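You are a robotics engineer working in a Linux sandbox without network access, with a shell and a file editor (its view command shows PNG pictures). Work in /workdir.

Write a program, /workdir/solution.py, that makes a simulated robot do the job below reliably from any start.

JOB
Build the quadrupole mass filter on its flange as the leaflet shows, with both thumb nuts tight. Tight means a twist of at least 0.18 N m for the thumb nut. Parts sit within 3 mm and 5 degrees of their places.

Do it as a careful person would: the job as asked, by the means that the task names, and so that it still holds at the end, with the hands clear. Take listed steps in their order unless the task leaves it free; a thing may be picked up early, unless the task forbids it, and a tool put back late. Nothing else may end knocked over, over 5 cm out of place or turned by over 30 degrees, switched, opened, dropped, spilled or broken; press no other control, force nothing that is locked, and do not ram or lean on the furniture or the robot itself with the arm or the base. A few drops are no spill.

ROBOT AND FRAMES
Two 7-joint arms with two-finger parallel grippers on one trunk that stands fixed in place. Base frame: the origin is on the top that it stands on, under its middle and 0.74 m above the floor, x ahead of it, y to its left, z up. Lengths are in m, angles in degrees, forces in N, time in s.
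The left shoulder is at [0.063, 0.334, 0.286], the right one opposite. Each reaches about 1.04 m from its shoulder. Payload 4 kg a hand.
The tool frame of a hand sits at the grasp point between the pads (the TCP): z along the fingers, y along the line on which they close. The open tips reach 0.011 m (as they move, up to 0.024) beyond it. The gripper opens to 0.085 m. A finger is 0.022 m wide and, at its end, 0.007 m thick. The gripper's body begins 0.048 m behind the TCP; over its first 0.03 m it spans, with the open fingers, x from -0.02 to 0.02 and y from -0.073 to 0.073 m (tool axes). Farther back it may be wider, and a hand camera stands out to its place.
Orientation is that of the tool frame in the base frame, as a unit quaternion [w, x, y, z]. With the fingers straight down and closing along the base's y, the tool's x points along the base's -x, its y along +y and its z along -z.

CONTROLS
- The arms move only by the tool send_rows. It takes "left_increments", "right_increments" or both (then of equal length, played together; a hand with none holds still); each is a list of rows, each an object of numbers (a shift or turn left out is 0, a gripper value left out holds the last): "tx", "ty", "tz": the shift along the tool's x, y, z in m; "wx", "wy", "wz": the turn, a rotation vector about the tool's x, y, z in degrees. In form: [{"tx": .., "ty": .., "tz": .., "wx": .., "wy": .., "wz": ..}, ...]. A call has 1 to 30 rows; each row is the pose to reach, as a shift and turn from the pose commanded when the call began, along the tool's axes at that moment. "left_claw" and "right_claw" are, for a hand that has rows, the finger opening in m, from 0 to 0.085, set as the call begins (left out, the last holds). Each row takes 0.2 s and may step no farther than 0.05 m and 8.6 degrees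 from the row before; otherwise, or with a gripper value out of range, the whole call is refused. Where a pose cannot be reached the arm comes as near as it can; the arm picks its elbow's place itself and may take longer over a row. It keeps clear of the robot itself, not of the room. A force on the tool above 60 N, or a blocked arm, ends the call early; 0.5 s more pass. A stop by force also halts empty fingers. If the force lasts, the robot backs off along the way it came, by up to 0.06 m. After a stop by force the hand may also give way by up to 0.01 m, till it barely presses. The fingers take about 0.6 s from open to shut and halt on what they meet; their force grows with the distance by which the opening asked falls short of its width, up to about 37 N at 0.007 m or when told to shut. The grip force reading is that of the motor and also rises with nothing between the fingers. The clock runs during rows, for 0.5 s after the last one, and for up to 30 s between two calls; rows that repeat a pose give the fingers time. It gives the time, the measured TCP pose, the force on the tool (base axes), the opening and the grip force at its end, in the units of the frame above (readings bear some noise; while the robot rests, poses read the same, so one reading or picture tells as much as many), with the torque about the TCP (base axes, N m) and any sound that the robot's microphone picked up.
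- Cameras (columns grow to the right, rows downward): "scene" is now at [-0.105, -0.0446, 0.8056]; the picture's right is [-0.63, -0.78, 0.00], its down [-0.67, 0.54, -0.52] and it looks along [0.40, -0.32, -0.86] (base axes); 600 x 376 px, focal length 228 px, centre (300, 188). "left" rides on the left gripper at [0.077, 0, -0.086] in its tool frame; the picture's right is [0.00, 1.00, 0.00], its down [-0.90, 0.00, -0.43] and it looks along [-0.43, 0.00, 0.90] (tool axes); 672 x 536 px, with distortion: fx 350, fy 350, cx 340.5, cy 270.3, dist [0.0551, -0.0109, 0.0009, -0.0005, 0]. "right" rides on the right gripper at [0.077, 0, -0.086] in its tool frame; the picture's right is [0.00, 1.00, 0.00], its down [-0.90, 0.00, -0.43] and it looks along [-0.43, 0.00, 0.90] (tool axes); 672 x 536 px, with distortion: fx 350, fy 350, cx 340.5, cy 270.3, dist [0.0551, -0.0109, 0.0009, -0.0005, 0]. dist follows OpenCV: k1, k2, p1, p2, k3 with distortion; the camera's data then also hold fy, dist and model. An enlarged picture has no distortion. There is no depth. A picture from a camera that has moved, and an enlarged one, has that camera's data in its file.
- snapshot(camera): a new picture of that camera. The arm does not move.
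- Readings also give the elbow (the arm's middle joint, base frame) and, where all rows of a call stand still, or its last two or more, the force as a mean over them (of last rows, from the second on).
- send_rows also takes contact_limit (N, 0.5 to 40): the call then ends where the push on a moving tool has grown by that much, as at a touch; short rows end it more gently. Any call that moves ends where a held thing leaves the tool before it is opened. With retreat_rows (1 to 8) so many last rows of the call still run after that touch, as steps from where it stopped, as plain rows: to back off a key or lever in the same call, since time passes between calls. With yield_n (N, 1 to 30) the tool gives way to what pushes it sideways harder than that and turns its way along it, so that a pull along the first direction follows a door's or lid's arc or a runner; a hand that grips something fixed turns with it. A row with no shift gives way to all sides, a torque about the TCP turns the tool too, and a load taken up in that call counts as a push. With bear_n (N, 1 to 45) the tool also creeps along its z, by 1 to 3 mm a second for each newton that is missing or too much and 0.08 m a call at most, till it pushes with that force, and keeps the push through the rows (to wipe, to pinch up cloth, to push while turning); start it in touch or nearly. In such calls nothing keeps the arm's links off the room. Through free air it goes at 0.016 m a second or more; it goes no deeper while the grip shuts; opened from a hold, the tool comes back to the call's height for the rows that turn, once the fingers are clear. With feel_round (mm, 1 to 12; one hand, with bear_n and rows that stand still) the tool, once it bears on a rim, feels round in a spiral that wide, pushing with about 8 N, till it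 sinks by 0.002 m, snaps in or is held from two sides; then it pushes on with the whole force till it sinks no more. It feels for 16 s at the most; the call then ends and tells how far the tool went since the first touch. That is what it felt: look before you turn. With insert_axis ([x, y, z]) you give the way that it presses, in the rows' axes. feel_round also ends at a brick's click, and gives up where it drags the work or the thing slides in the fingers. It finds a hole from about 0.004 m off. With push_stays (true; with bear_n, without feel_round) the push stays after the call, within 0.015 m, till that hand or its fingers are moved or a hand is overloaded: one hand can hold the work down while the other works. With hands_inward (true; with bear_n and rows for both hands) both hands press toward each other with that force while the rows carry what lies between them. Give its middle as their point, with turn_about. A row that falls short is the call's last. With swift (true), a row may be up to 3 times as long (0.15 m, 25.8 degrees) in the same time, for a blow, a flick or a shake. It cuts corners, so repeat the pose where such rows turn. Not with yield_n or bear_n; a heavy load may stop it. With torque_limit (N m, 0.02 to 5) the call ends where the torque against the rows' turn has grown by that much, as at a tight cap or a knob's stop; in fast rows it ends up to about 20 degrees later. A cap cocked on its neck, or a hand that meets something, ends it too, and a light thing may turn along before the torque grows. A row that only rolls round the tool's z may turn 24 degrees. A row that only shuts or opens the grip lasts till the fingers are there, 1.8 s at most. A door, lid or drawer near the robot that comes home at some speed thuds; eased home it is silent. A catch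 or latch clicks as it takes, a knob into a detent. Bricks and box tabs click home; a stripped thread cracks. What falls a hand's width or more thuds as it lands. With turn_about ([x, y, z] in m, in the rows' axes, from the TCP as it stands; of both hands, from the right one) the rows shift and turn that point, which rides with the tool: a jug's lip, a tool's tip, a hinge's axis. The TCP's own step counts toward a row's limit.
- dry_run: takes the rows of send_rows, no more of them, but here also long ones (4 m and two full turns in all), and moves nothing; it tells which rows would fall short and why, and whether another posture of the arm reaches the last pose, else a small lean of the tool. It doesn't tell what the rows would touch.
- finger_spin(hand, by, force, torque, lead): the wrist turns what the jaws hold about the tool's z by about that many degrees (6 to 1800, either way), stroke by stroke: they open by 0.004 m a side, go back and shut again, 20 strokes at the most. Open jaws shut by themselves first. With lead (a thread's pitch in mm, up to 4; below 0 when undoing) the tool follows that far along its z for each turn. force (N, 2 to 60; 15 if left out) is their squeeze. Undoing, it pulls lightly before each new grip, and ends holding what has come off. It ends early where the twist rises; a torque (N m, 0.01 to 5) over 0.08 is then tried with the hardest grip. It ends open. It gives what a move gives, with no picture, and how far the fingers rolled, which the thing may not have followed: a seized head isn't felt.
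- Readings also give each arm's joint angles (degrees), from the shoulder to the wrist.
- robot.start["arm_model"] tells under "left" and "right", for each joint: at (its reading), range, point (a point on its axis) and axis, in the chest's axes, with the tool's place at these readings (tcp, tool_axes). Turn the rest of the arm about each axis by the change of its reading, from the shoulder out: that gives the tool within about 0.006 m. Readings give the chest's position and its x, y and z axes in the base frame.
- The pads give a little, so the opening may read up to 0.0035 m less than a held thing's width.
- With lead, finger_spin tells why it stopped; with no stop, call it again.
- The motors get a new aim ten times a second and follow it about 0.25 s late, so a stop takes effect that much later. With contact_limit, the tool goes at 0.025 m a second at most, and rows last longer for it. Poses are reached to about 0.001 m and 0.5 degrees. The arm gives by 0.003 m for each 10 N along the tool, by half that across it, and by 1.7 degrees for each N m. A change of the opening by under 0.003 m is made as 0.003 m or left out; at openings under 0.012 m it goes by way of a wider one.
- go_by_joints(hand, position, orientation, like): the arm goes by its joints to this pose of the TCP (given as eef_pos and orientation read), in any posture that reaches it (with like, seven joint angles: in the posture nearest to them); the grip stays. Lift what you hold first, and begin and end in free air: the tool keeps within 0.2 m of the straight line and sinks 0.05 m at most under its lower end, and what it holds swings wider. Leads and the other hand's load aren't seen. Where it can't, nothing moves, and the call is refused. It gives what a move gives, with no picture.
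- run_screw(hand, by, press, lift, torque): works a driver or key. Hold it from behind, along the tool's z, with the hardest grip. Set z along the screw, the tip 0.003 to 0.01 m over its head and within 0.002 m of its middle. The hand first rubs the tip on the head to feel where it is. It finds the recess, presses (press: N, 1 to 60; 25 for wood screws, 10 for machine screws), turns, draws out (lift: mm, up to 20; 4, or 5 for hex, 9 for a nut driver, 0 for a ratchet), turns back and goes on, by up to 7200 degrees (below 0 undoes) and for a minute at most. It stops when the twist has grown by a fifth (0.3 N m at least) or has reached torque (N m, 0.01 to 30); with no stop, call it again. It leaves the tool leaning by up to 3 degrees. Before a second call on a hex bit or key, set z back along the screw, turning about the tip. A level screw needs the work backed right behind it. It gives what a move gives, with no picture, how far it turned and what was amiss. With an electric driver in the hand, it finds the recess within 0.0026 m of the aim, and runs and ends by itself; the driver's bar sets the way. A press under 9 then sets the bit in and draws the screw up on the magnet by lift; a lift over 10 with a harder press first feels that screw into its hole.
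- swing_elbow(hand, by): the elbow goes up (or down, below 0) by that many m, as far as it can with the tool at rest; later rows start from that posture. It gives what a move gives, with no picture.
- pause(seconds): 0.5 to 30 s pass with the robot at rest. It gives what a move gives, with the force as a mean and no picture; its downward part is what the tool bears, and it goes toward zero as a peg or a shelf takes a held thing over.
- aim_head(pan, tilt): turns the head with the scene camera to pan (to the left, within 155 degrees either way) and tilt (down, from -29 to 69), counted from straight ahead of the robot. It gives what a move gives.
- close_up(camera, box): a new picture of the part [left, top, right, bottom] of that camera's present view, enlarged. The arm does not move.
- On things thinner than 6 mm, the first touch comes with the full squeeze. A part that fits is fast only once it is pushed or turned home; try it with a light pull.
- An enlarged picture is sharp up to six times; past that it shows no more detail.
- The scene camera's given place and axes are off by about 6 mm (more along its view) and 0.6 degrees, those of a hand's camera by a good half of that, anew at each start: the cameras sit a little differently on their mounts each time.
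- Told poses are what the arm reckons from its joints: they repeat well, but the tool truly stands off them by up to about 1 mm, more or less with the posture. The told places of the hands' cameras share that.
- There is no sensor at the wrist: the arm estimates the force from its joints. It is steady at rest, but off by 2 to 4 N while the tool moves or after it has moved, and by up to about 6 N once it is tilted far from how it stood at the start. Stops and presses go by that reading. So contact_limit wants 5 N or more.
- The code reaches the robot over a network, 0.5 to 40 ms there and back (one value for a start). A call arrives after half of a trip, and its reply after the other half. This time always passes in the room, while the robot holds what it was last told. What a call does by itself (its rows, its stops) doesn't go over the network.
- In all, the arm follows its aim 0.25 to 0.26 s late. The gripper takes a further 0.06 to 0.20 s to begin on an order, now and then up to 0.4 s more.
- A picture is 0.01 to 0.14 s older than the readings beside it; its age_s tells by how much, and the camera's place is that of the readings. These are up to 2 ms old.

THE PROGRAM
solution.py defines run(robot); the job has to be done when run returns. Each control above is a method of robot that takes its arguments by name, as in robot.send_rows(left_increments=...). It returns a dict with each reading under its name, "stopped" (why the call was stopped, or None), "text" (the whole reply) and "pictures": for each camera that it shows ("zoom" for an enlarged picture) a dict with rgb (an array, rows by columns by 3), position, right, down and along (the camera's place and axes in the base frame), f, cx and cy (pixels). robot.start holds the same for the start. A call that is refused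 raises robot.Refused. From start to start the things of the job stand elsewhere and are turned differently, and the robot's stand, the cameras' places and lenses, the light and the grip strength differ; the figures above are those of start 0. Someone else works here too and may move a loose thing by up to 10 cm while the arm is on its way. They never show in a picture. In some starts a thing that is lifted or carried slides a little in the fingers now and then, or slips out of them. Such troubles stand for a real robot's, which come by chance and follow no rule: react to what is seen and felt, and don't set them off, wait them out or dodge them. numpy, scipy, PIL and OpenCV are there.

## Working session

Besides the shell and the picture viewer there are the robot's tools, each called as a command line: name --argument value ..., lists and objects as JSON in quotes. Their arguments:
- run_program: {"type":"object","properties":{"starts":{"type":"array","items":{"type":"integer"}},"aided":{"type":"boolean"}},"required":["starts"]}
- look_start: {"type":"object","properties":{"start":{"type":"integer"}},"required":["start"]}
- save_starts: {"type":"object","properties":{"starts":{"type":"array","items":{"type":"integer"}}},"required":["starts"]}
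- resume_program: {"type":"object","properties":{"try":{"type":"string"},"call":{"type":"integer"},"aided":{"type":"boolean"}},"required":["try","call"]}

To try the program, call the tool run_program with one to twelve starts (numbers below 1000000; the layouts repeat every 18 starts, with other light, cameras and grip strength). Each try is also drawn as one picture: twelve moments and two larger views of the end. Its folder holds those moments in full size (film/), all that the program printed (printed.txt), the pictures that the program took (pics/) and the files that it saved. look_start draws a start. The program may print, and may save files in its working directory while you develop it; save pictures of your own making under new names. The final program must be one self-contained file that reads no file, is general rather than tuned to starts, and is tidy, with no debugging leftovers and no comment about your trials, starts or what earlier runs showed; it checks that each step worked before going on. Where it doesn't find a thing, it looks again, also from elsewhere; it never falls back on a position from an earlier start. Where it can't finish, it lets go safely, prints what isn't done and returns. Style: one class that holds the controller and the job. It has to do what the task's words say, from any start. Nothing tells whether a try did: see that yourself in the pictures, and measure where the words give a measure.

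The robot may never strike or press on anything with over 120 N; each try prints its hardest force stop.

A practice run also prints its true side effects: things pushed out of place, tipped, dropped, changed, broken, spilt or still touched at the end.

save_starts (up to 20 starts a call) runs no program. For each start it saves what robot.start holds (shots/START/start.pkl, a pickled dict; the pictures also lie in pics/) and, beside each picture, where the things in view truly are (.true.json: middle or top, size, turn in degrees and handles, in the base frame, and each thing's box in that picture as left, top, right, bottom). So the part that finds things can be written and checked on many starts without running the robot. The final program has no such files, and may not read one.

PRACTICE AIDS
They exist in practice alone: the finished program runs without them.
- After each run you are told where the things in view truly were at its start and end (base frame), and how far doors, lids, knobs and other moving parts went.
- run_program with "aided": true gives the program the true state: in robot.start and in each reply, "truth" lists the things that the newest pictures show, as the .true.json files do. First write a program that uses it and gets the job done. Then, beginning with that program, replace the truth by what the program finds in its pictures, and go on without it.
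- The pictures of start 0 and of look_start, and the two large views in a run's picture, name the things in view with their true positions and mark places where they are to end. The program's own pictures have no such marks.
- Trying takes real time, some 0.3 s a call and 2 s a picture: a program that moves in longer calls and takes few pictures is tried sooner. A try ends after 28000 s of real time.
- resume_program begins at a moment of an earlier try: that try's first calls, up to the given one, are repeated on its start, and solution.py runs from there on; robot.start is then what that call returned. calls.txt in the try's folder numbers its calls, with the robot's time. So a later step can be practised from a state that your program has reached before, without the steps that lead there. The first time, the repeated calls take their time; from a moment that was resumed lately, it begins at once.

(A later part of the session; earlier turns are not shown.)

View /workdir/view/a.png

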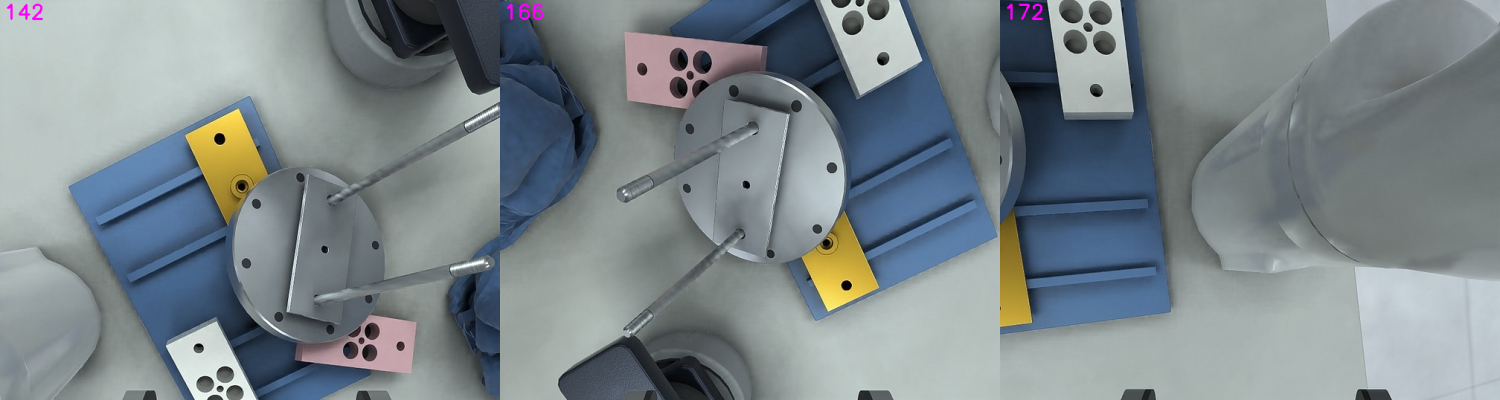

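```bash
cd /workdir; ls dev runs | head -100; cat dev/p0_head.py dev/p0_init.py dev/p1_vision.py
```

```text
dev:
build.sh
cal1.py
chaos.py
dump.sh
ed.py
geo1.py
he_left.npy
he_right.npy
layouts.py
lib.py
lib2.py
mont.py
mounts.pkl
o1.py
o2.py
o3.py
off.py
p0_head.py
p0_init.py
p1_vision.py
p2_motion.py
p3_look.py
p4_hand.py
p5_job.py
rect.py
see.py
story.py
t.py
tab.py
tail.py
x0.py
x1.py

runs:
002_start14
003_start0
004_start0
005_start13
006_start4
007_start4
008_start16
009_start16
010_start16
011_start16
012_start16
013_start16
014_start16
015_start16
018_start10
018_start11
018_start13
018_start14
018_start17
018_start6
019_start4
020_start0
020_start1
020_start13
020_start16
020_start5
020_start6
021_start10
021_start11
021_start12
021_start14
021_start15
021_start17
021_start2
021_start3
021_start4
021_start7
021_start8
021_start9
022_start0
022_start10
022_start14
022_start3
022_start6
022_start8
023_start0
023_start1
023_start10
023_start13
023_start3
023_start4
023_start6
023_start8
024_start18
024_start19
024_start20
024_start21
024_start22
024_start23
024_start24
024_start25
024_start26
024_start27
024_start28
024_start29
"""Builds the quadrupole mass filter on its flange, as its leaflet shows.

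Every thing is found by fitting a model of its edges to the pictures. Poses are 4 x 4 matrices in the
base frame. A thing's own frame lies in the middle of its underside, z up, x along its length.
"""
from contextlib import suppress
from heapq import heappop, heappush
from itertools import count, product
from types import SimpleNamespace

import cv2
import numpy as np
from numpy.linalg import inv, norm
from scipy.linalg import block_diag
from scipy.optimize import least_squares
from scipy.spatial.transform import Rotation

MM = 0.001
UP = np.array([0.0, 0.0, 1.0])
SHOULDER = {"left": np.array([0.063, 0.334, 0.286]), "right": np.array([0.063, -0.334, 0.286])}
OTHER = {"left": "right", "right": "left"}
UPPER_ARM, FOREARM, HAND_LENGTH = 0.421, 0.314, 0.310


def turn(axis, degrees):
    return Rotation.from_euler(axis, degrees, degrees=True).as_matrix()


def rotation(vector):
    return Rotation.from_rotvec(vector).as_matrix()


def rotation_vector(axes):
    return Rotation.from_matrix(axes).as_rotvec()


def frame(place=(0, 0, 0), axes=np.eye(3)):
    pose = np.eye(4)
    pose[:3, :3], pose[:3, 3] = axes, place
    return pose


def shifted(pose, by):
    return frame(pose[:3, 3] + by, pose[:3, :3])


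def carry(pose, points):
    return np.asarray(points) @ pose[:3, :3].T + pose[:3, 3]


def distance(a, b):
    return norm(a[:3, 3] - b[:3, 3])


def alike(a, b, within):
    """Whether two poses lie so near each other, and are turned by less than 4 degrees."""
    return distance(a, b) < within and norm(rotation_vector(a[:3, :3].T @ b[:3, :3])) < np.radians(4)


def unit(vectors):
    return vectors / np.maximum(norm(vectors, axis=-1, keepdims=True), 1e-12)


def azimuth(vector):
    return np.degrees(np.arctan2(vector[1], vector[0]))


def angle(a, b):
    return np.degrees(np.arccos(np.clip(unit(a) @ unit(b), -1, 1)))


def wrap(degrees):
    return (degrees + 180) % 360 - 180


def swing(a, b):
    """The shortest turn from one direction to another, as a rotation vector."""
    return unit(np.cross(a, b)) * np.radians(angle(a, b))


def down(yaw, lean=0):
    """Tool axes with the fingers down and the wrist leaning toward the yaw."""
    return turn("z", yaw) @ turn("y", lean) @ np.diag([-1.0, 1.0, -1.0])


def fingertip(opening):
    """How far the fingers reach beyond the TCP."""
    return np.sqrt(0.05715 ** 2 - (opening / 2 - 0.0052) ** 2) - 0.0328


# An edge model has one row for each sample, in mm: point, direction, the normals of the two faces
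# that meet there, and the radius by which the edge is rounded.
def samples(points, direction, face_a, face_b, radius=0.0):
    columns = [np.broadcast_to(np.asarray(c, float), np.shape(points)) for c in (points, direction, face_a, face_b)]
    return np.column_stack(columns + [np.full(len(points), radius)])


def circle(radius, z, x=0, y=0, up=1, outer=False, rounding=0.0):
    a = np.linspace(0, 2 * np.pi, int(np.clip(4 * radius, 14, 64)), endpoint=False)
    out = np.column_stack([np.cos(a), np.sin(a), 0 * a])
    return samples(out * radius + (x, y, z), np.cross(UP, out), up * UP, out if outer else up * UP, rounding)


def line(a, b, face_a, face_b, radius=0.0):
    a, b = np.array(a, float), np.array(b, float)
    number = int(np.clip(norm(b - a) / 2.5, 2, 28))
    return samples(a + np.outer((np.arange(number) + 0.5) / number, b - a), unit(b - a), face_a, face_b, radius)


def shaft(radius, low, high, x=0):
    return np.vstack([line((x, 0, low), (x, 0, high), 0, 0, side * radius) for side in (-1, 1)])


def block(length, width, low, high, x=0, y=0):
    rows = []
    for sign, (z, up) in product((-1, 1), ((low, -UP), (high, UP))):
        across, along = y + sign * width / 2, x + sign * length / 2
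        rows.append(line((x - length / 2, across, z), (x + length / 2, across, z), up, (0, sign, 0)))
        rows.append(line((along, y - width / 2, z), (along, y + width / 2, z), up, (sign, 0, 0)))
    return np.vstack(rows)


def plate(height, centre_face=None, rod_faces=()):
    rows = [block(92, 40, 0, height), circle(2.5, 0, up=-1)]
    rows.append(circle(2.5, height) if centre_face is None else centre_face)
    for up in (-1, 1):
        rows += [circle(3.6, height * (up > 0), x, up=up) for x in (-34, 34)]
        rows += [circle(6.35, height * (up > 0), x, y, up) for x, y in product((-8, 8), repeat=2) if up in rod_faces]
    return np.vstack(rows)


def tube(height):
    ends = [circle(r, height * (up > 0), up=up) for up in (-1, 1) for r in (4.0, 6.6)]
    rims = [circle(6.6, z, up=up, outer=True, rounding=0.4) for z, up in ((0.4, -1), (height - 0.4, 1))]
    return np.vstack(ends + rims + [shaft(7, 1, height - 1)])


BOLT_HOLES = [(52 * np.cos(a), 52 * np.sin(a)) for a in np.radians(np.arange(22.5, 360, 45))]
PANEL = [(-210, -96, 0), (210, -96, 0), (210, 57, 265), (-210, 57, 265)]
EDGES = {
    "flange": np.vstack([circle(3.15, 16, x, y) for x, y in BOLT_HOLES] + [circle(59, 16)]),
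    "studs": np.vstack([shaft(3, 30, 150, x) for x in (-34, 34)] + [circle(2, 153, x) for x in (-34, 34)]),
    "leaflet": np.vstack([line(a, b, UP, UP) for a, b in zip(PANEL, PANEL[1:] + PANEL[:1])]),
    "pole board": np.vstack([block(184, 152, 0, 8), block(160, 24, 8, 38, y=56)]),
    "lens board": np.vstack([block(224, 140, 0, 8)] + [block(6, 34, 8, 16, x) for x in (-82, -38, 38, 82)]),
    "entrance lens": plate(3),
    "white collar": plate(16, rod_faces=(1,)),
    "pink collar": plate(12, rod_faces=(-1, 1)),
    "exit lens": plate(3, np.vstack([circle(8, 7, outer=True), circle(4, 7)])),
    "sleeve": tube(64),
    "spacer": tube(15),
    "rod": np.vstack([shaft(6, 3, 97), circle(4, 0, up=-1), circle(4, 100),
                      circle(6, 2.4, up=-1, outer=True, rounding=0.01), circle(6, 97.6, outer=True, rounding=0.01)]),
    "rod outline": np.vstack([shaft(6, 3, 97)] + [circle(4, z, up=up, outer=True, rounding=0.01)
                                                  for z, up in ((0, -1), (100, 1))]),
    "nut": np.vstack([circle(12.4, 15, up=-1, outer=True), circle(12.8, 14.2, outer=True, rounding=0.01),
                      circle(12.8, 5, up=-1, outer=True), circle(3.85, 15), shaft(12.8, 5, 14),
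                      circle(3.85, 0, up=-1), circle(6.6, 0, up=-1), shaft(7, 0, 5)]),
}
FLANGE = np.vstack([EDGES["flange"], EDGES["studs"]])


# A solid is a box whose upright edges may be rounded: middle, axes, half sizes and that radius.
def solid(low, high, length=0, width=0, radius=0, x=0, y=0):
    sizes = np.array([length / 2, width / 2, (high - low) / 2, radius])
    return np.r_[x * MM, y * MM, (low + high) / 2 * MM, np.eye(3).ravel(), sizes * MM]


def placed(solids, pose):
    solids = np.reshape(solids, (-1, 16))
    axes = solids[:, 3:12].reshape(-1, 3, 3) @ pose[:3, :3].T
    return np.column_stack([carry(pose, solids[:, :3]), axes.reshape(-1, 9), solids[:, 12:]])


def box_sizes(solids):
    return solids[..., 12:15] + solids[..., 15:] * (1, 1, 0)


def corners(one):
    return one[:3] + (np.array(list(product((-1, 1), repeat=3))) * box_sizes(one)) @ one[3:12].reshape(3, 3)


def flipped(kind, pose):
    return pose @ frame(PARTS[kind].height * UP, turn("x", 180))


def middle_of(kind, pose):
    return carry(pose, PARTS[kind].height / 2 * UP)


def outline(kind, pose):
    return np.vstack([corners(one) for one in placed(SOLIDS[kind], pose)])


def gaps(poses, own, others):
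    """For each pose, how near the solids that ride on it come to each of the others; up to 30 mm."""
    moved = np.array([placed(own, pose) for pose in poses])
    apart = others[:, :3] - moved[:, :, None, :3]
    sizes = norm(box_sizes(own), axis=1)[:, None] + norm(box_sizes(others), axis=1)
    result = np.full(apart.shape[:3], 30 * MM)
    near = np.nonzero(norm(apart, axis=3) - sizes < 30 * MM)
    a, b, apart = moved[near[:2]], others[near[2]], apart[near][:, :, None]
    axes_a, axes_b = a[:, 3:12].reshape(-1, 3, 3), b[:, 3:12].reshape(-1, 3, 3)
    nearest = np.clip((axes_a @ apart)[..., 0], -box_sizes(a), box_sizes(a))
    radial = (apart[..., 0] - np.einsum("ki,kij->kj", nearest, axes_a))[:, None]
    radial = radial @ axes_b[:, :2].transpose(0, 2, 1) @ axes_b[:, :2]
    crossed = np.cross(axes_a[:, :, None], axes_b[:, None]).reshape(-1, 9, 3)
    ways = unit(np.hstack([axes_a, axes_b, crossed, radial]) + 1e-9)
    gap = np.abs(ways @ apart)[..., 0]
    for one, axes in ((a, axes_a), (b, axes_b)):
        local = np.abs(ways @ axes.transpose(0, 2, 1))
        gap -= (local @ one[:, 12:15, None])[..., 0] + norm(local[..., :2], axis=2) * one[:, 15:]
    result[near] = np.minimum(gap.max(1), 30 * MM)
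    return result.min(1)


def hand_solids(width, opening):
    """The space that a hand takes while its fingers move between two openings; the fingers come first."""
    tip, inner, outer = fingertip(width) / MM, width / 2 / MM, opening / 2 / MM
    links = ((tip - 38, tip, 22, 7.5), (tip - 55, tip - 20, 28, 20), (-80, tip - 38, 40, 32))
    fingers = [solid(low, high, length, outer + thick - inner, y=side * (outer + thick + inner) / 2)
               for (low, high, length, thick), side in product(links, (-1, 1))]
    return np.array(fingers + [solid(-80, -48, 40, 80), solid(-350, -80, radius=46), solid(-130, -80, 80, 50, x=62)])


NOTHING = np.zeros((0, 16))
TABLE = solid(-100, 0, 4000, 4000)
SOLIDS = {
    "flange": [solid(0, 16, radius=59)] + [solid(16, high, radius=radius, x=x)
                                           for x in (-34, 34) for high, radius in ((24, 7), (153, 3))],
    "leaflet": placed(solid(0, 320, 440, 30), frame((0, -0.09, 0), turn("x", -30))),
    "pole board": [solid(0, 8, 184, 152), solid(8, 38, 160, 24, y=56)] + [solid(8, 20, radius=3, x=x)
                                                                          for x in (-66, -22, 22, 66)],
    "lens board": [solid(0, 8, 224, 140)] + [solid(8, 16, 6, 124, x=x) for x in (-82, -38, 38, 82)],
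    "entrance lens": [solid(0, 3, 92, 40)],
    "white collar": [solid(0, 16, 92, 40)],
    "pink collar": [solid(0, 12, 92, 40)],
    "exit lens": [solid(0, 3, 92, 40), solid(3, 7, radius=8)],
    "sleeve": [solid(0, 64, radius=7)],
    "spacer": [solid(0, 15, radius=7)],
    "rod": [solid(0, 100, radius=6)],
    "nut": [solid(0, 15, radius=12.8)],
}


def part(board, height, width, either_way, depths, red_green, red_blue, brightness=(0, 9)):
    """A part's measures, how deep the fingers may take it, and the ranges of its colour's log ratios."""
    return SimpleNamespace(board=board, height=height * MM, width=width * MM, depths=np.array(depths) * MM,
                           round=width < 40, either_way=either_way, colour=np.array([red_green, red_blue, brightness]))


PARTS = {
    "entrance lens": part("lens board", 3, 40, True, (7, 4.5, 2.3, 0), (-0.12, 0.1), (-0.35, 0.22)),
    "white collar": part("lens board", 16, 40, False, (11, 8, 5), (-0.1, 0.09), (-0.2, 0.22), (0.85, 9)),
    "pink collar": part("lens board", 12, 40, True, (10, 7, 4.5), (0.08, 0.4), (0.03, 0.5)),
    "exit lens": part("lens board", 3, 40, False, (7, 4.5, 2.3, 0), (-0.05, 0.5), (0.45, 3)),
    "sleeve": part("pole board", 64, 14, True, (14, 20, 28, 3), (-0.15, 0.09), (-0.35, 0.2)),
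    "spacer": part("pole board", 15, 14, True, (11, 8), (0.02, 0.26), (0.18, 0.65)),
    "rod": part("pole board", 100, 12, True, (9, 13, 21, 32, 44, 3), (-0.05, 0.5), (0.6, 3)),
    "nut": part("pole board", 15, 25, False, (10, 7.5, 5), (-0.25, 0.2), (-0.4, 0.25), (0, 0.56)),
}


def step(kind, x, y, z, latest, entry=153):
    """Where a part sits on the flange, the height from which it may be let go, and where it first meets a guide."""
    return SimpleNamespace(kind=kind, seat=np.array([x, y, z]) * MM, latest=latest * MM, entry=entry * MM)


STEPS = [
    step("entrance lens", 0, 0, 24, 68),
    step("white collar", 0, 0, 27, 71),
    *(step("sleeve", x, 0, 43, 79) for x in (-34, 34)),
    step("pink collar", 0, 0, 107, 126),
    *(step("rod", x, y, 31, 67, entry=119) for x, y in ((-8, 8), (8, -8), (8, 8), (-8, -8))),
    *(step("spacer", x, 0, 119, 129) for x in (-34, 34)),
    step("exit lens", 0, 0, 134, 146),
    *(step("nut", x, 0, 137, 143) for x in (-34, 34)),
]
STUD_STEP = 135 * MM  # below it the studs are a little thicker
THREAD_START = 143.3 * MM  # a nut slides down to here before it has to be turned
TIGHT = 0.18  # N m


class Builder:
    """Controls the robot and does the job. A setback is raised as a RuntimeError."""

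    def __init__(self, robot):
        self.robot, self.now = robot, robot.start
        self.dice = np.random.default_rng(0)
        self.aim = {hand: self.tool(hand) for hand in SHOULDER}
        self.lenses = {hand: self.prepared(robot.start["pictures"][hand]) for hand in SHOULDER}
        for hand, lens in self.lenses.items():
            lens.pose = inv(self.aim[hand]) @ lens.pose
        self.mounts = {hand: np.eye(4) for hand in SHOULDER}
        self.parked = set()
        self.flange, self.boards, self.leaflet = np.eye(4), {}, NOTHING
        self.leads = {"lens board": [], "pole board": []}  # where the head's camera suggests each board
        self.loose, self.seated, self.held = [], [], None
        self.released = []  # where parts have left the fingers in the present step
        self.astray = {}  # for kinds of part that have left their board: where one was last known to be

    # ---- Finding things in pictures ----

    @staticmethod
    def project(picture, points):
        local = (points - picture.pose[:3, 3]) @ picture.pose[:3, :3]
        return local[..., :2] / np.maximum(local[..., 2:], 0.01) * picture.f + picture.centre

    @staticmethod
    def visible_edges(edges, pose, eye):
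        """The points and directions of those edges of a thing that face the eye."""
        points, along, face_a, face_b = edges[:, 0:3] * MM, edges[:, 3:6], edges[:, 6:9], edges[:, 9:12]
        radius = edges[:, 12:] * MM
        sight = carry(inv(pose), eye) - points
        front_a, front_b = np.sum(face_a * sight, 1) >= 0, np.sum(face_b * sight, 1) > 0
        side = unit(np.cross(along, sight))
        side[np.sum(side * (face_a + face_b), 1) < 0] *= -1
        shown = np.where(radius[:, 0] == 0, front_a | front_b, front_a ^ front_b)
        return carry(pose, (points + radius * side)[shown]), along[shown] @ pose[:3, :3].T

    @staticmethod
    def in_sight(points, eye, solids):
        """Which points no solid hides from the eye."""
        axes, sizes = solids[:, 3:12].reshape(-1, 3, 3), box_sizes(solids)[:, None] - 0.3 * MM
        begin = (points - solids[:, None, :3]) @ axes.transpose(0, 2, 1)
        way = (eye - points) @ axes.transpose(0, 2, 1) + 1e-12
        enter, leave = np.sort([(-sizes - begin) / way, (sizes - begin) / way], axis=0)
        return ~np.any(np.maximum(enter.max(2), 0.003) < np.minimum(leave.min(2), 1), axis=0)

    def uncovered(self, edges, pose, picture, solids):
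        return edges[self.in_sight(carry(pose, edges[:, :3] * MM), picture.pose[:3, 3], solids)]

    @staticmethod
    def edge_field(image):
        """For each pixel the edge's direction, at its double angle, with a length of up to 1 for its strength."""
        smooth = cv2.GaussianBlur(image, (0, 0), 1.0)
        gx, gy = cv2.Sobel(smooth, -1, 1, 0, scale=1 / 8), cv2.Sobel(smooth, -1, 0, 1, scale=1 / 8)
        field = np.dstack([np.mean(gx * gx - gy * gy, 2), np.mean(2 * gx * gy, 2)])
        strength = norm(field, axis=2, keepdims=True)
        return field / (strength + 0.02 * np.sqrt(strength) + 1e-5)

    @staticmethod
    def double_angle(directions):
        x, y = np.moveaxis(unit(directions), -1, 0)
        return np.stack([y * y - x * x, -2 * x * y], axis=-1)

    def top_view(self, pictures, middle, reach, pixel):
        """The edge field of the level plane through a point, as seen from straight above."""
        steps = np.arange(-int(reach / pixel), int(reach / pixel) + 1) * pixel
        places = np.dstack(np.meshgrid(steps, steps, 0.0)) + middle
        field, weight = np.zeros(places.shape[:2] + (2,), np.float32), np.zeros(places.shape[:2])
        for picture in pictures:
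            at = self.project(picture, places).astype(np.float32)
            blur = 0.4 * pixel * picture.f / norm(picture.pose[:3, 3] - middle)
            flat = cv2.remap(cv2.GaussianBlur(picture.log, (0, 0), blur), at, None, cv2.INTER_LINEAR,
                             borderMode=cv2.BORDER_REPLICATE)
            margin = cv2.remap(picture.margin, at, None, cv2.INTER_NEAREST)
            better = margin > np.maximum(weight, 3)
            field[better], weight[better] = self.edge_field(flat)[better], margin[better]
        return field, places

    def search(self, pictures, edges, rest, middle, reach, most, level, pixel, yaws, band=4.5 * MM):
        """The likeliest poses of a thing that rests as given, by those of its edges that lie near a level."""
        field, places = self.top_view(pictures, np.r_[middle[:2], level], reach, pixel)
        best, best_yaw = np.zeros(field.shape[:2]), np.zeros(field.shape[:2])
        for yaw in yaws:
            points, along = self.visible_edges(edges, frame(axes=turn("z", yaw)) @ rest, 10 * UP)
            near = np.abs(points[:, 2] - level) < band
            cells = np.round(points[near, :2] / pixel).astype(int)
            half = np.abs(cells).max()
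            kernel = np.zeros((2 * half + 1, 2 * half + 1, 2), np.float32)
            np.add.at(kernel, (cells[:, 1] + half, cells[:, 0] + half), self.double_angle(along[near, :2]) / near.sum())
            score = sum(cv2.filter2D(field[..., i], -1, kernel[..., i], borderType=cv2.BORDER_CONSTANT) for i in (0, 1))
            best_yaw[score > best] = yaw
            best = np.maximum(best, score)
        peaks = np.argwhere((best == cv2.dilate(best, np.ones((7, 7)))) & (best > 0.15))
        peaks = sorted(map(tuple, peaks), key=lambda p: -best[p])[:most]
        return [frame(places[p] * (1, 1, 0), turn("z", best_yaw[p])) @ rest for p in peaks]

    @staticmethod
    def nudged(pose, pivot, by):
        """The pose after a shift and a turn about the pivot."""
        turned = rotation(by[3:])
        return frame(pivot + by[:3] + turned @ (pose[:3, 3] - pivot), turned @ pose[:3, :3])

    def agreement(self, picture, points, wanted, shrink=1):
        """How well the edges of a picture, shrunk by a factor, run as wanted at each set of points."""
        if shrink not in picture.fields:
            small = cv2.resize(picture.log, None, fx=1 / shrink, fy=1 / shrink, interpolation=cv2.INTER_AREA)
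            picture.fields[shrink] = np.pad(self.edge_field(small), ((1, 1), (1, 1), (0, 0)))
        field, at = picture.fields[shrink], ((self.project(picture, points) + 0.5) / shrink + 1).astype(int)
        found = field[at[..., 1].clip(0, field.shape[0] - 1), at[..., 0].clip(0, field.shape[1] - 1)]
        return np.sum(found * wanted, 2).mean(1)

    def rough_fits(self, views, pose, pivot, spread):
        """A few nudges within the spread that lay the model roughly on the edges of each view."""
        probes = []
        for picture, edges in views:
            points, along = self.visible_edges(edges, pose, picture.pose[:3, 3])
            if len(points) < 12:
                return []
            points, along = points[::len(points) // 120 + 1], along[::len(points) // 120 + 1]
            wanted = self.double_angle(self.project(picture, points + along * MM) - self.project(picture, points))
            probes.append((picture, points - pivot, wanted, norm(pivot - picture.pose[:3, 3]) / picture.f))
        nudges, width = np.zeros((1, 6)), 1.0
        for grain, keep in 2 * [(1.0 * MM, 24)] + 2 * [(0.6 * MM, 12)] + 2 * [(0.35 * MM, 4)]:
            fresh = nudges[self.dice.integers(len(nudges), size=900)] + width * self.dice.normal(size=(900, 6))
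            nudges = np.vstack([nudges, fresh])
            moves = nudges @ spread.T
            turns, places = rotation(-moves[:, 3:]), pivot + moves[:, None, :3]
            scores = [self.agreement(picture, arms @ turns + places, wanted, int(max(1, round(grain / pixel))))
                      for picture, arms, wanted, pixel in probes]
            nudges = nudges[np.argsort(0.004 * np.sum(nudges ** 2, 1) - np.mean(scores, 0))[:keep]]
            width *= 0.6
        return nudges

    def edge_offsets(self, picture, edges, pose, reach):
        """For the model's points in view: how far off the nearest clear edge lies, and in which direction."""
        points, along = self.visible_edges(edges, pose, picture.pose[:3, 3])
        at = self.project(picture, points)
        inside = cv2.remap(picture.margin, at[None].astype(np.float32), None, cv2.INTER_NEAREST)[0] > 3
        if inside.sum() < 12:
            return None
        points, along, at = points[inside], along[inside], at[inside]
        tangent = unit(self.project(picture, points + along * MM) - at)
        normal = tangent[:, ::-1] * (1, -1)
        pixel = ((points - picture.pose[:3, 3]) @ picture.pose[:3, 2]) / picture.f
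        span = max(reach / pixel.mean(), 1.2)
        steps = np.arange(-int(4 * span) - 1, int(4 * span) + 2) / 2
        probes = (at[:, None] + normal[:, None] * steps[:, None]).astype(np.float32)
        gx, gy = (cv2.remap(g, probes, None, cv2.INTER_LINEAR) for g in picture.gradient)
        across, aslant = (norm(gx * d[:, None, :1] + gy * d[:, None, 1:], axis=2) for d in (normal, tangent))
        before, here, after = across[:, :-2], across[:, 1:-1], across[:, 2:]
        peak = (here >= before) & (here > after) & (here > 2 * aslant[:, 1:-1]) & (here > picture.grain)
        merit = peak * here / (here + 3 * picture.grain) * np.exp(-0.5 * (steps[1:-1] / span) ** 2)
        pick = np.arange(len(at)), merit.argmax(1)
        bend = np.maximum(2 * here[pick] - before[pick] - after[pick], 1e-9)
        offset = (steps[1:-1][pick[1]] + 0.25 * (after[pick] - before[pick]) / bend) * pixel
        sideways = np.cross(along, unit(points - picture.pose[:3, 3]))
        sideways *= np.sign(np.sum((sideways @ picture.pose[:3, :2]) * normal, 1))[:, None]
        scale = max(reach / 2, 0.6 * pixel.mean())
        met = (merit[pick] > 0) * np.exp(-0.5 * (offset / (1.5 * scale)) ** 2)
        return SimpleNamespace(points=points, sideways=unit(sideways), offset=offset,
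                               weight=(merit[pick] > 0) / (scale ** 2 + offset ** 2) / 9,
                               support=met.mean() * min(1.0, inside.mean() / 0.7), clarity=np.mean(met * merit[pick]),
                               evidence=(met - 0.35) @ norm(sideways, axis=1))

    def fit(self, pictures, edges, pose, shift, twist, axes=(np.eye(3), np.eye(3)), pivot=None, screens=NOTHING):
        """Fits a model to pictures, near a pose that may be off by so many mm and degrees along the given axes.

        Gives the pose; as support, the least share of the model's edges that a picture shows there; and as evidence,
        how far those that show outweigh those that do not. Edges behind the screens are left out.
        """
        views = [(picture, self.uncovered(edges, pose, picture, screens)) for picture in pictures]
        best = SimpleNamespace(pose=pose, support=0.0, merit=-1.0, evidence=0.0)
        if min(len(shown) for _, shown in views) < 20:
            return best
        pivot = carry(pose, views[0][1][:, :3].mean(0) * MM) if pivot is None else pivot
        spread = block_diag(*axes) * np.r_[np.multiply(shift, MM), np.radians(twist)]
        for nudge in self.rough_fits(views, pose, pivot, spread):
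            for reach in np.array([0.9, 0.6, 0.45, 0.3, 0.2, 0.2, 0.2]) * MM:
                by = spread @ nudge
                seen = [self.edge_offsets(*view, self.nudged(pose, pivot, by), reach) for view in views]
                if not all(seen):
                    break
                points, sideways, offset, weight = (np.concatenate([getattr(one, name) for one in seen])
                                                    for name in ("points", "sideways", "offset", "weight"))
                slope = np.hstack([sideways, np.cross(points - pivot - by[:3], sideways)]) @ spread
                nudge = nudge + np.linalg.solve(slope.T * weight @ slope + np.eye(6), slope.T * weight @ offset - nudge)
            else:
                merit = np.mean([one.support + 0.3 * one.clarity for one in seen]) - 0.004 * nudge @ nudge
                if merit > best.merit:
                    best = SimpleNamespace(pose=self.nudged(pose, pivot, spread @ nudge), merit=merit,
                                           support=min(one.support for one in seen),
                                           evidence=sum(one.evidence for one in seen))
        return best

    @staticmethod
    def with_edges(picture, log):
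        """The picture with the edges of an image of its log brightness."""
        smooth = cv2.GaussianBlur(log, (0, 0), 1.0)
        gradient = [cv2.Sobel(smooth, -1, *order, scale=1 / 8) for order in ((1, 0), (0, 1))]
        grain = max(0.004, 2.5 * float(np.median(norm(gradient[0], axis=2))))
        return SimpleNamespace(**{**vars(picture), "log": log, "gradient": gradient, "grain": grain, "fields": {}})

    def prepared(self, shot, mount=np.eye(4), hidden=()):
        """A picture with what the fits need; hidden lists the solids that block its view."""
        axes = Rotation.from_matrix(np.column_stack([shot["right"], shot["down"], shot["along"]])).as_matrix()
        picture = SimpleNamespace(rgb=shot["rgb"], f=shot["f"], centre=np.array([shot["cx"], shot["cy"]]) - 0.5,
                                  pose=frame(shot["position"], axes) @ mount, white=np.percentile(shot["rgb"], 70))
        clear = np.pad(np.ones(np.subtract(picture.rgb.shape[:2], 2), np.uint8), 1)
        for one in hidden:
            cv2.fillConvexPoly(clear, cv2.convexHull(self.project(picture, corners(one)).astype(np.int32)), 0)
        picture.margin = cv2.distanceTransform(clear, cv2.DIST_L2, 3)
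        return self.with_edges(picture, np.log(np.asarray(picture.rgb, np.float32) + 30))

    def golden(self, picture):
        """The picture with only the outlines of what is golden, without gleams and shadows."""
        gold = cv2.GaussianBlur(picture.log[..., 0] - picture.log[..., 2], (0, 0), 0.7)
        gold = np.clip(gold - np.percentile(gold, 60), 0.1, 0.5)
        gleam = int(4 * MM * picture.f / picture.pose[2, 3]) | 1
        gold = cv2.morphologyEx(gold, cv2.MORPH_CLOSE, np.ones((gleam, gleam)))
        return self.with_edges(picture, np.dstack([gold] * 3))

    @staticmethod
    def solve_mount(sightings, flange):
        """The camera's true place on its mount, and the flange's pose, from several views of the flange."""
        def poses(x):
            return frame(x[:3], rotation(x[3:6])), frame(flange[:3, 3] + x[6:9], rotation(x[9:]) @ flange[:3, :3])

        def misfit(x):
            mount, pose = poses(x)
            errors = [inv(pose) @ camera @ mount @ seen for camera, seen in sightings]
            rows = [np.r_[e[:3, 3] / (0.3 * MM), rotation_vector(e[:3, :3]) / 0.0007] for e in errors]
            return np.concatenate(rows + [x[:3] / (5 * MM), x[3:6] / 0.01, [pose[2, 3] / MM], x[9:11] / 0.002])

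        solved = least_squares(misfit, np.zeros(12), x_scale=MM, loss="soft_l1", f_scale=2)
        return *poses(solved.x), np.abs(solved.fun[:6 * len(sightings)]).max()
```

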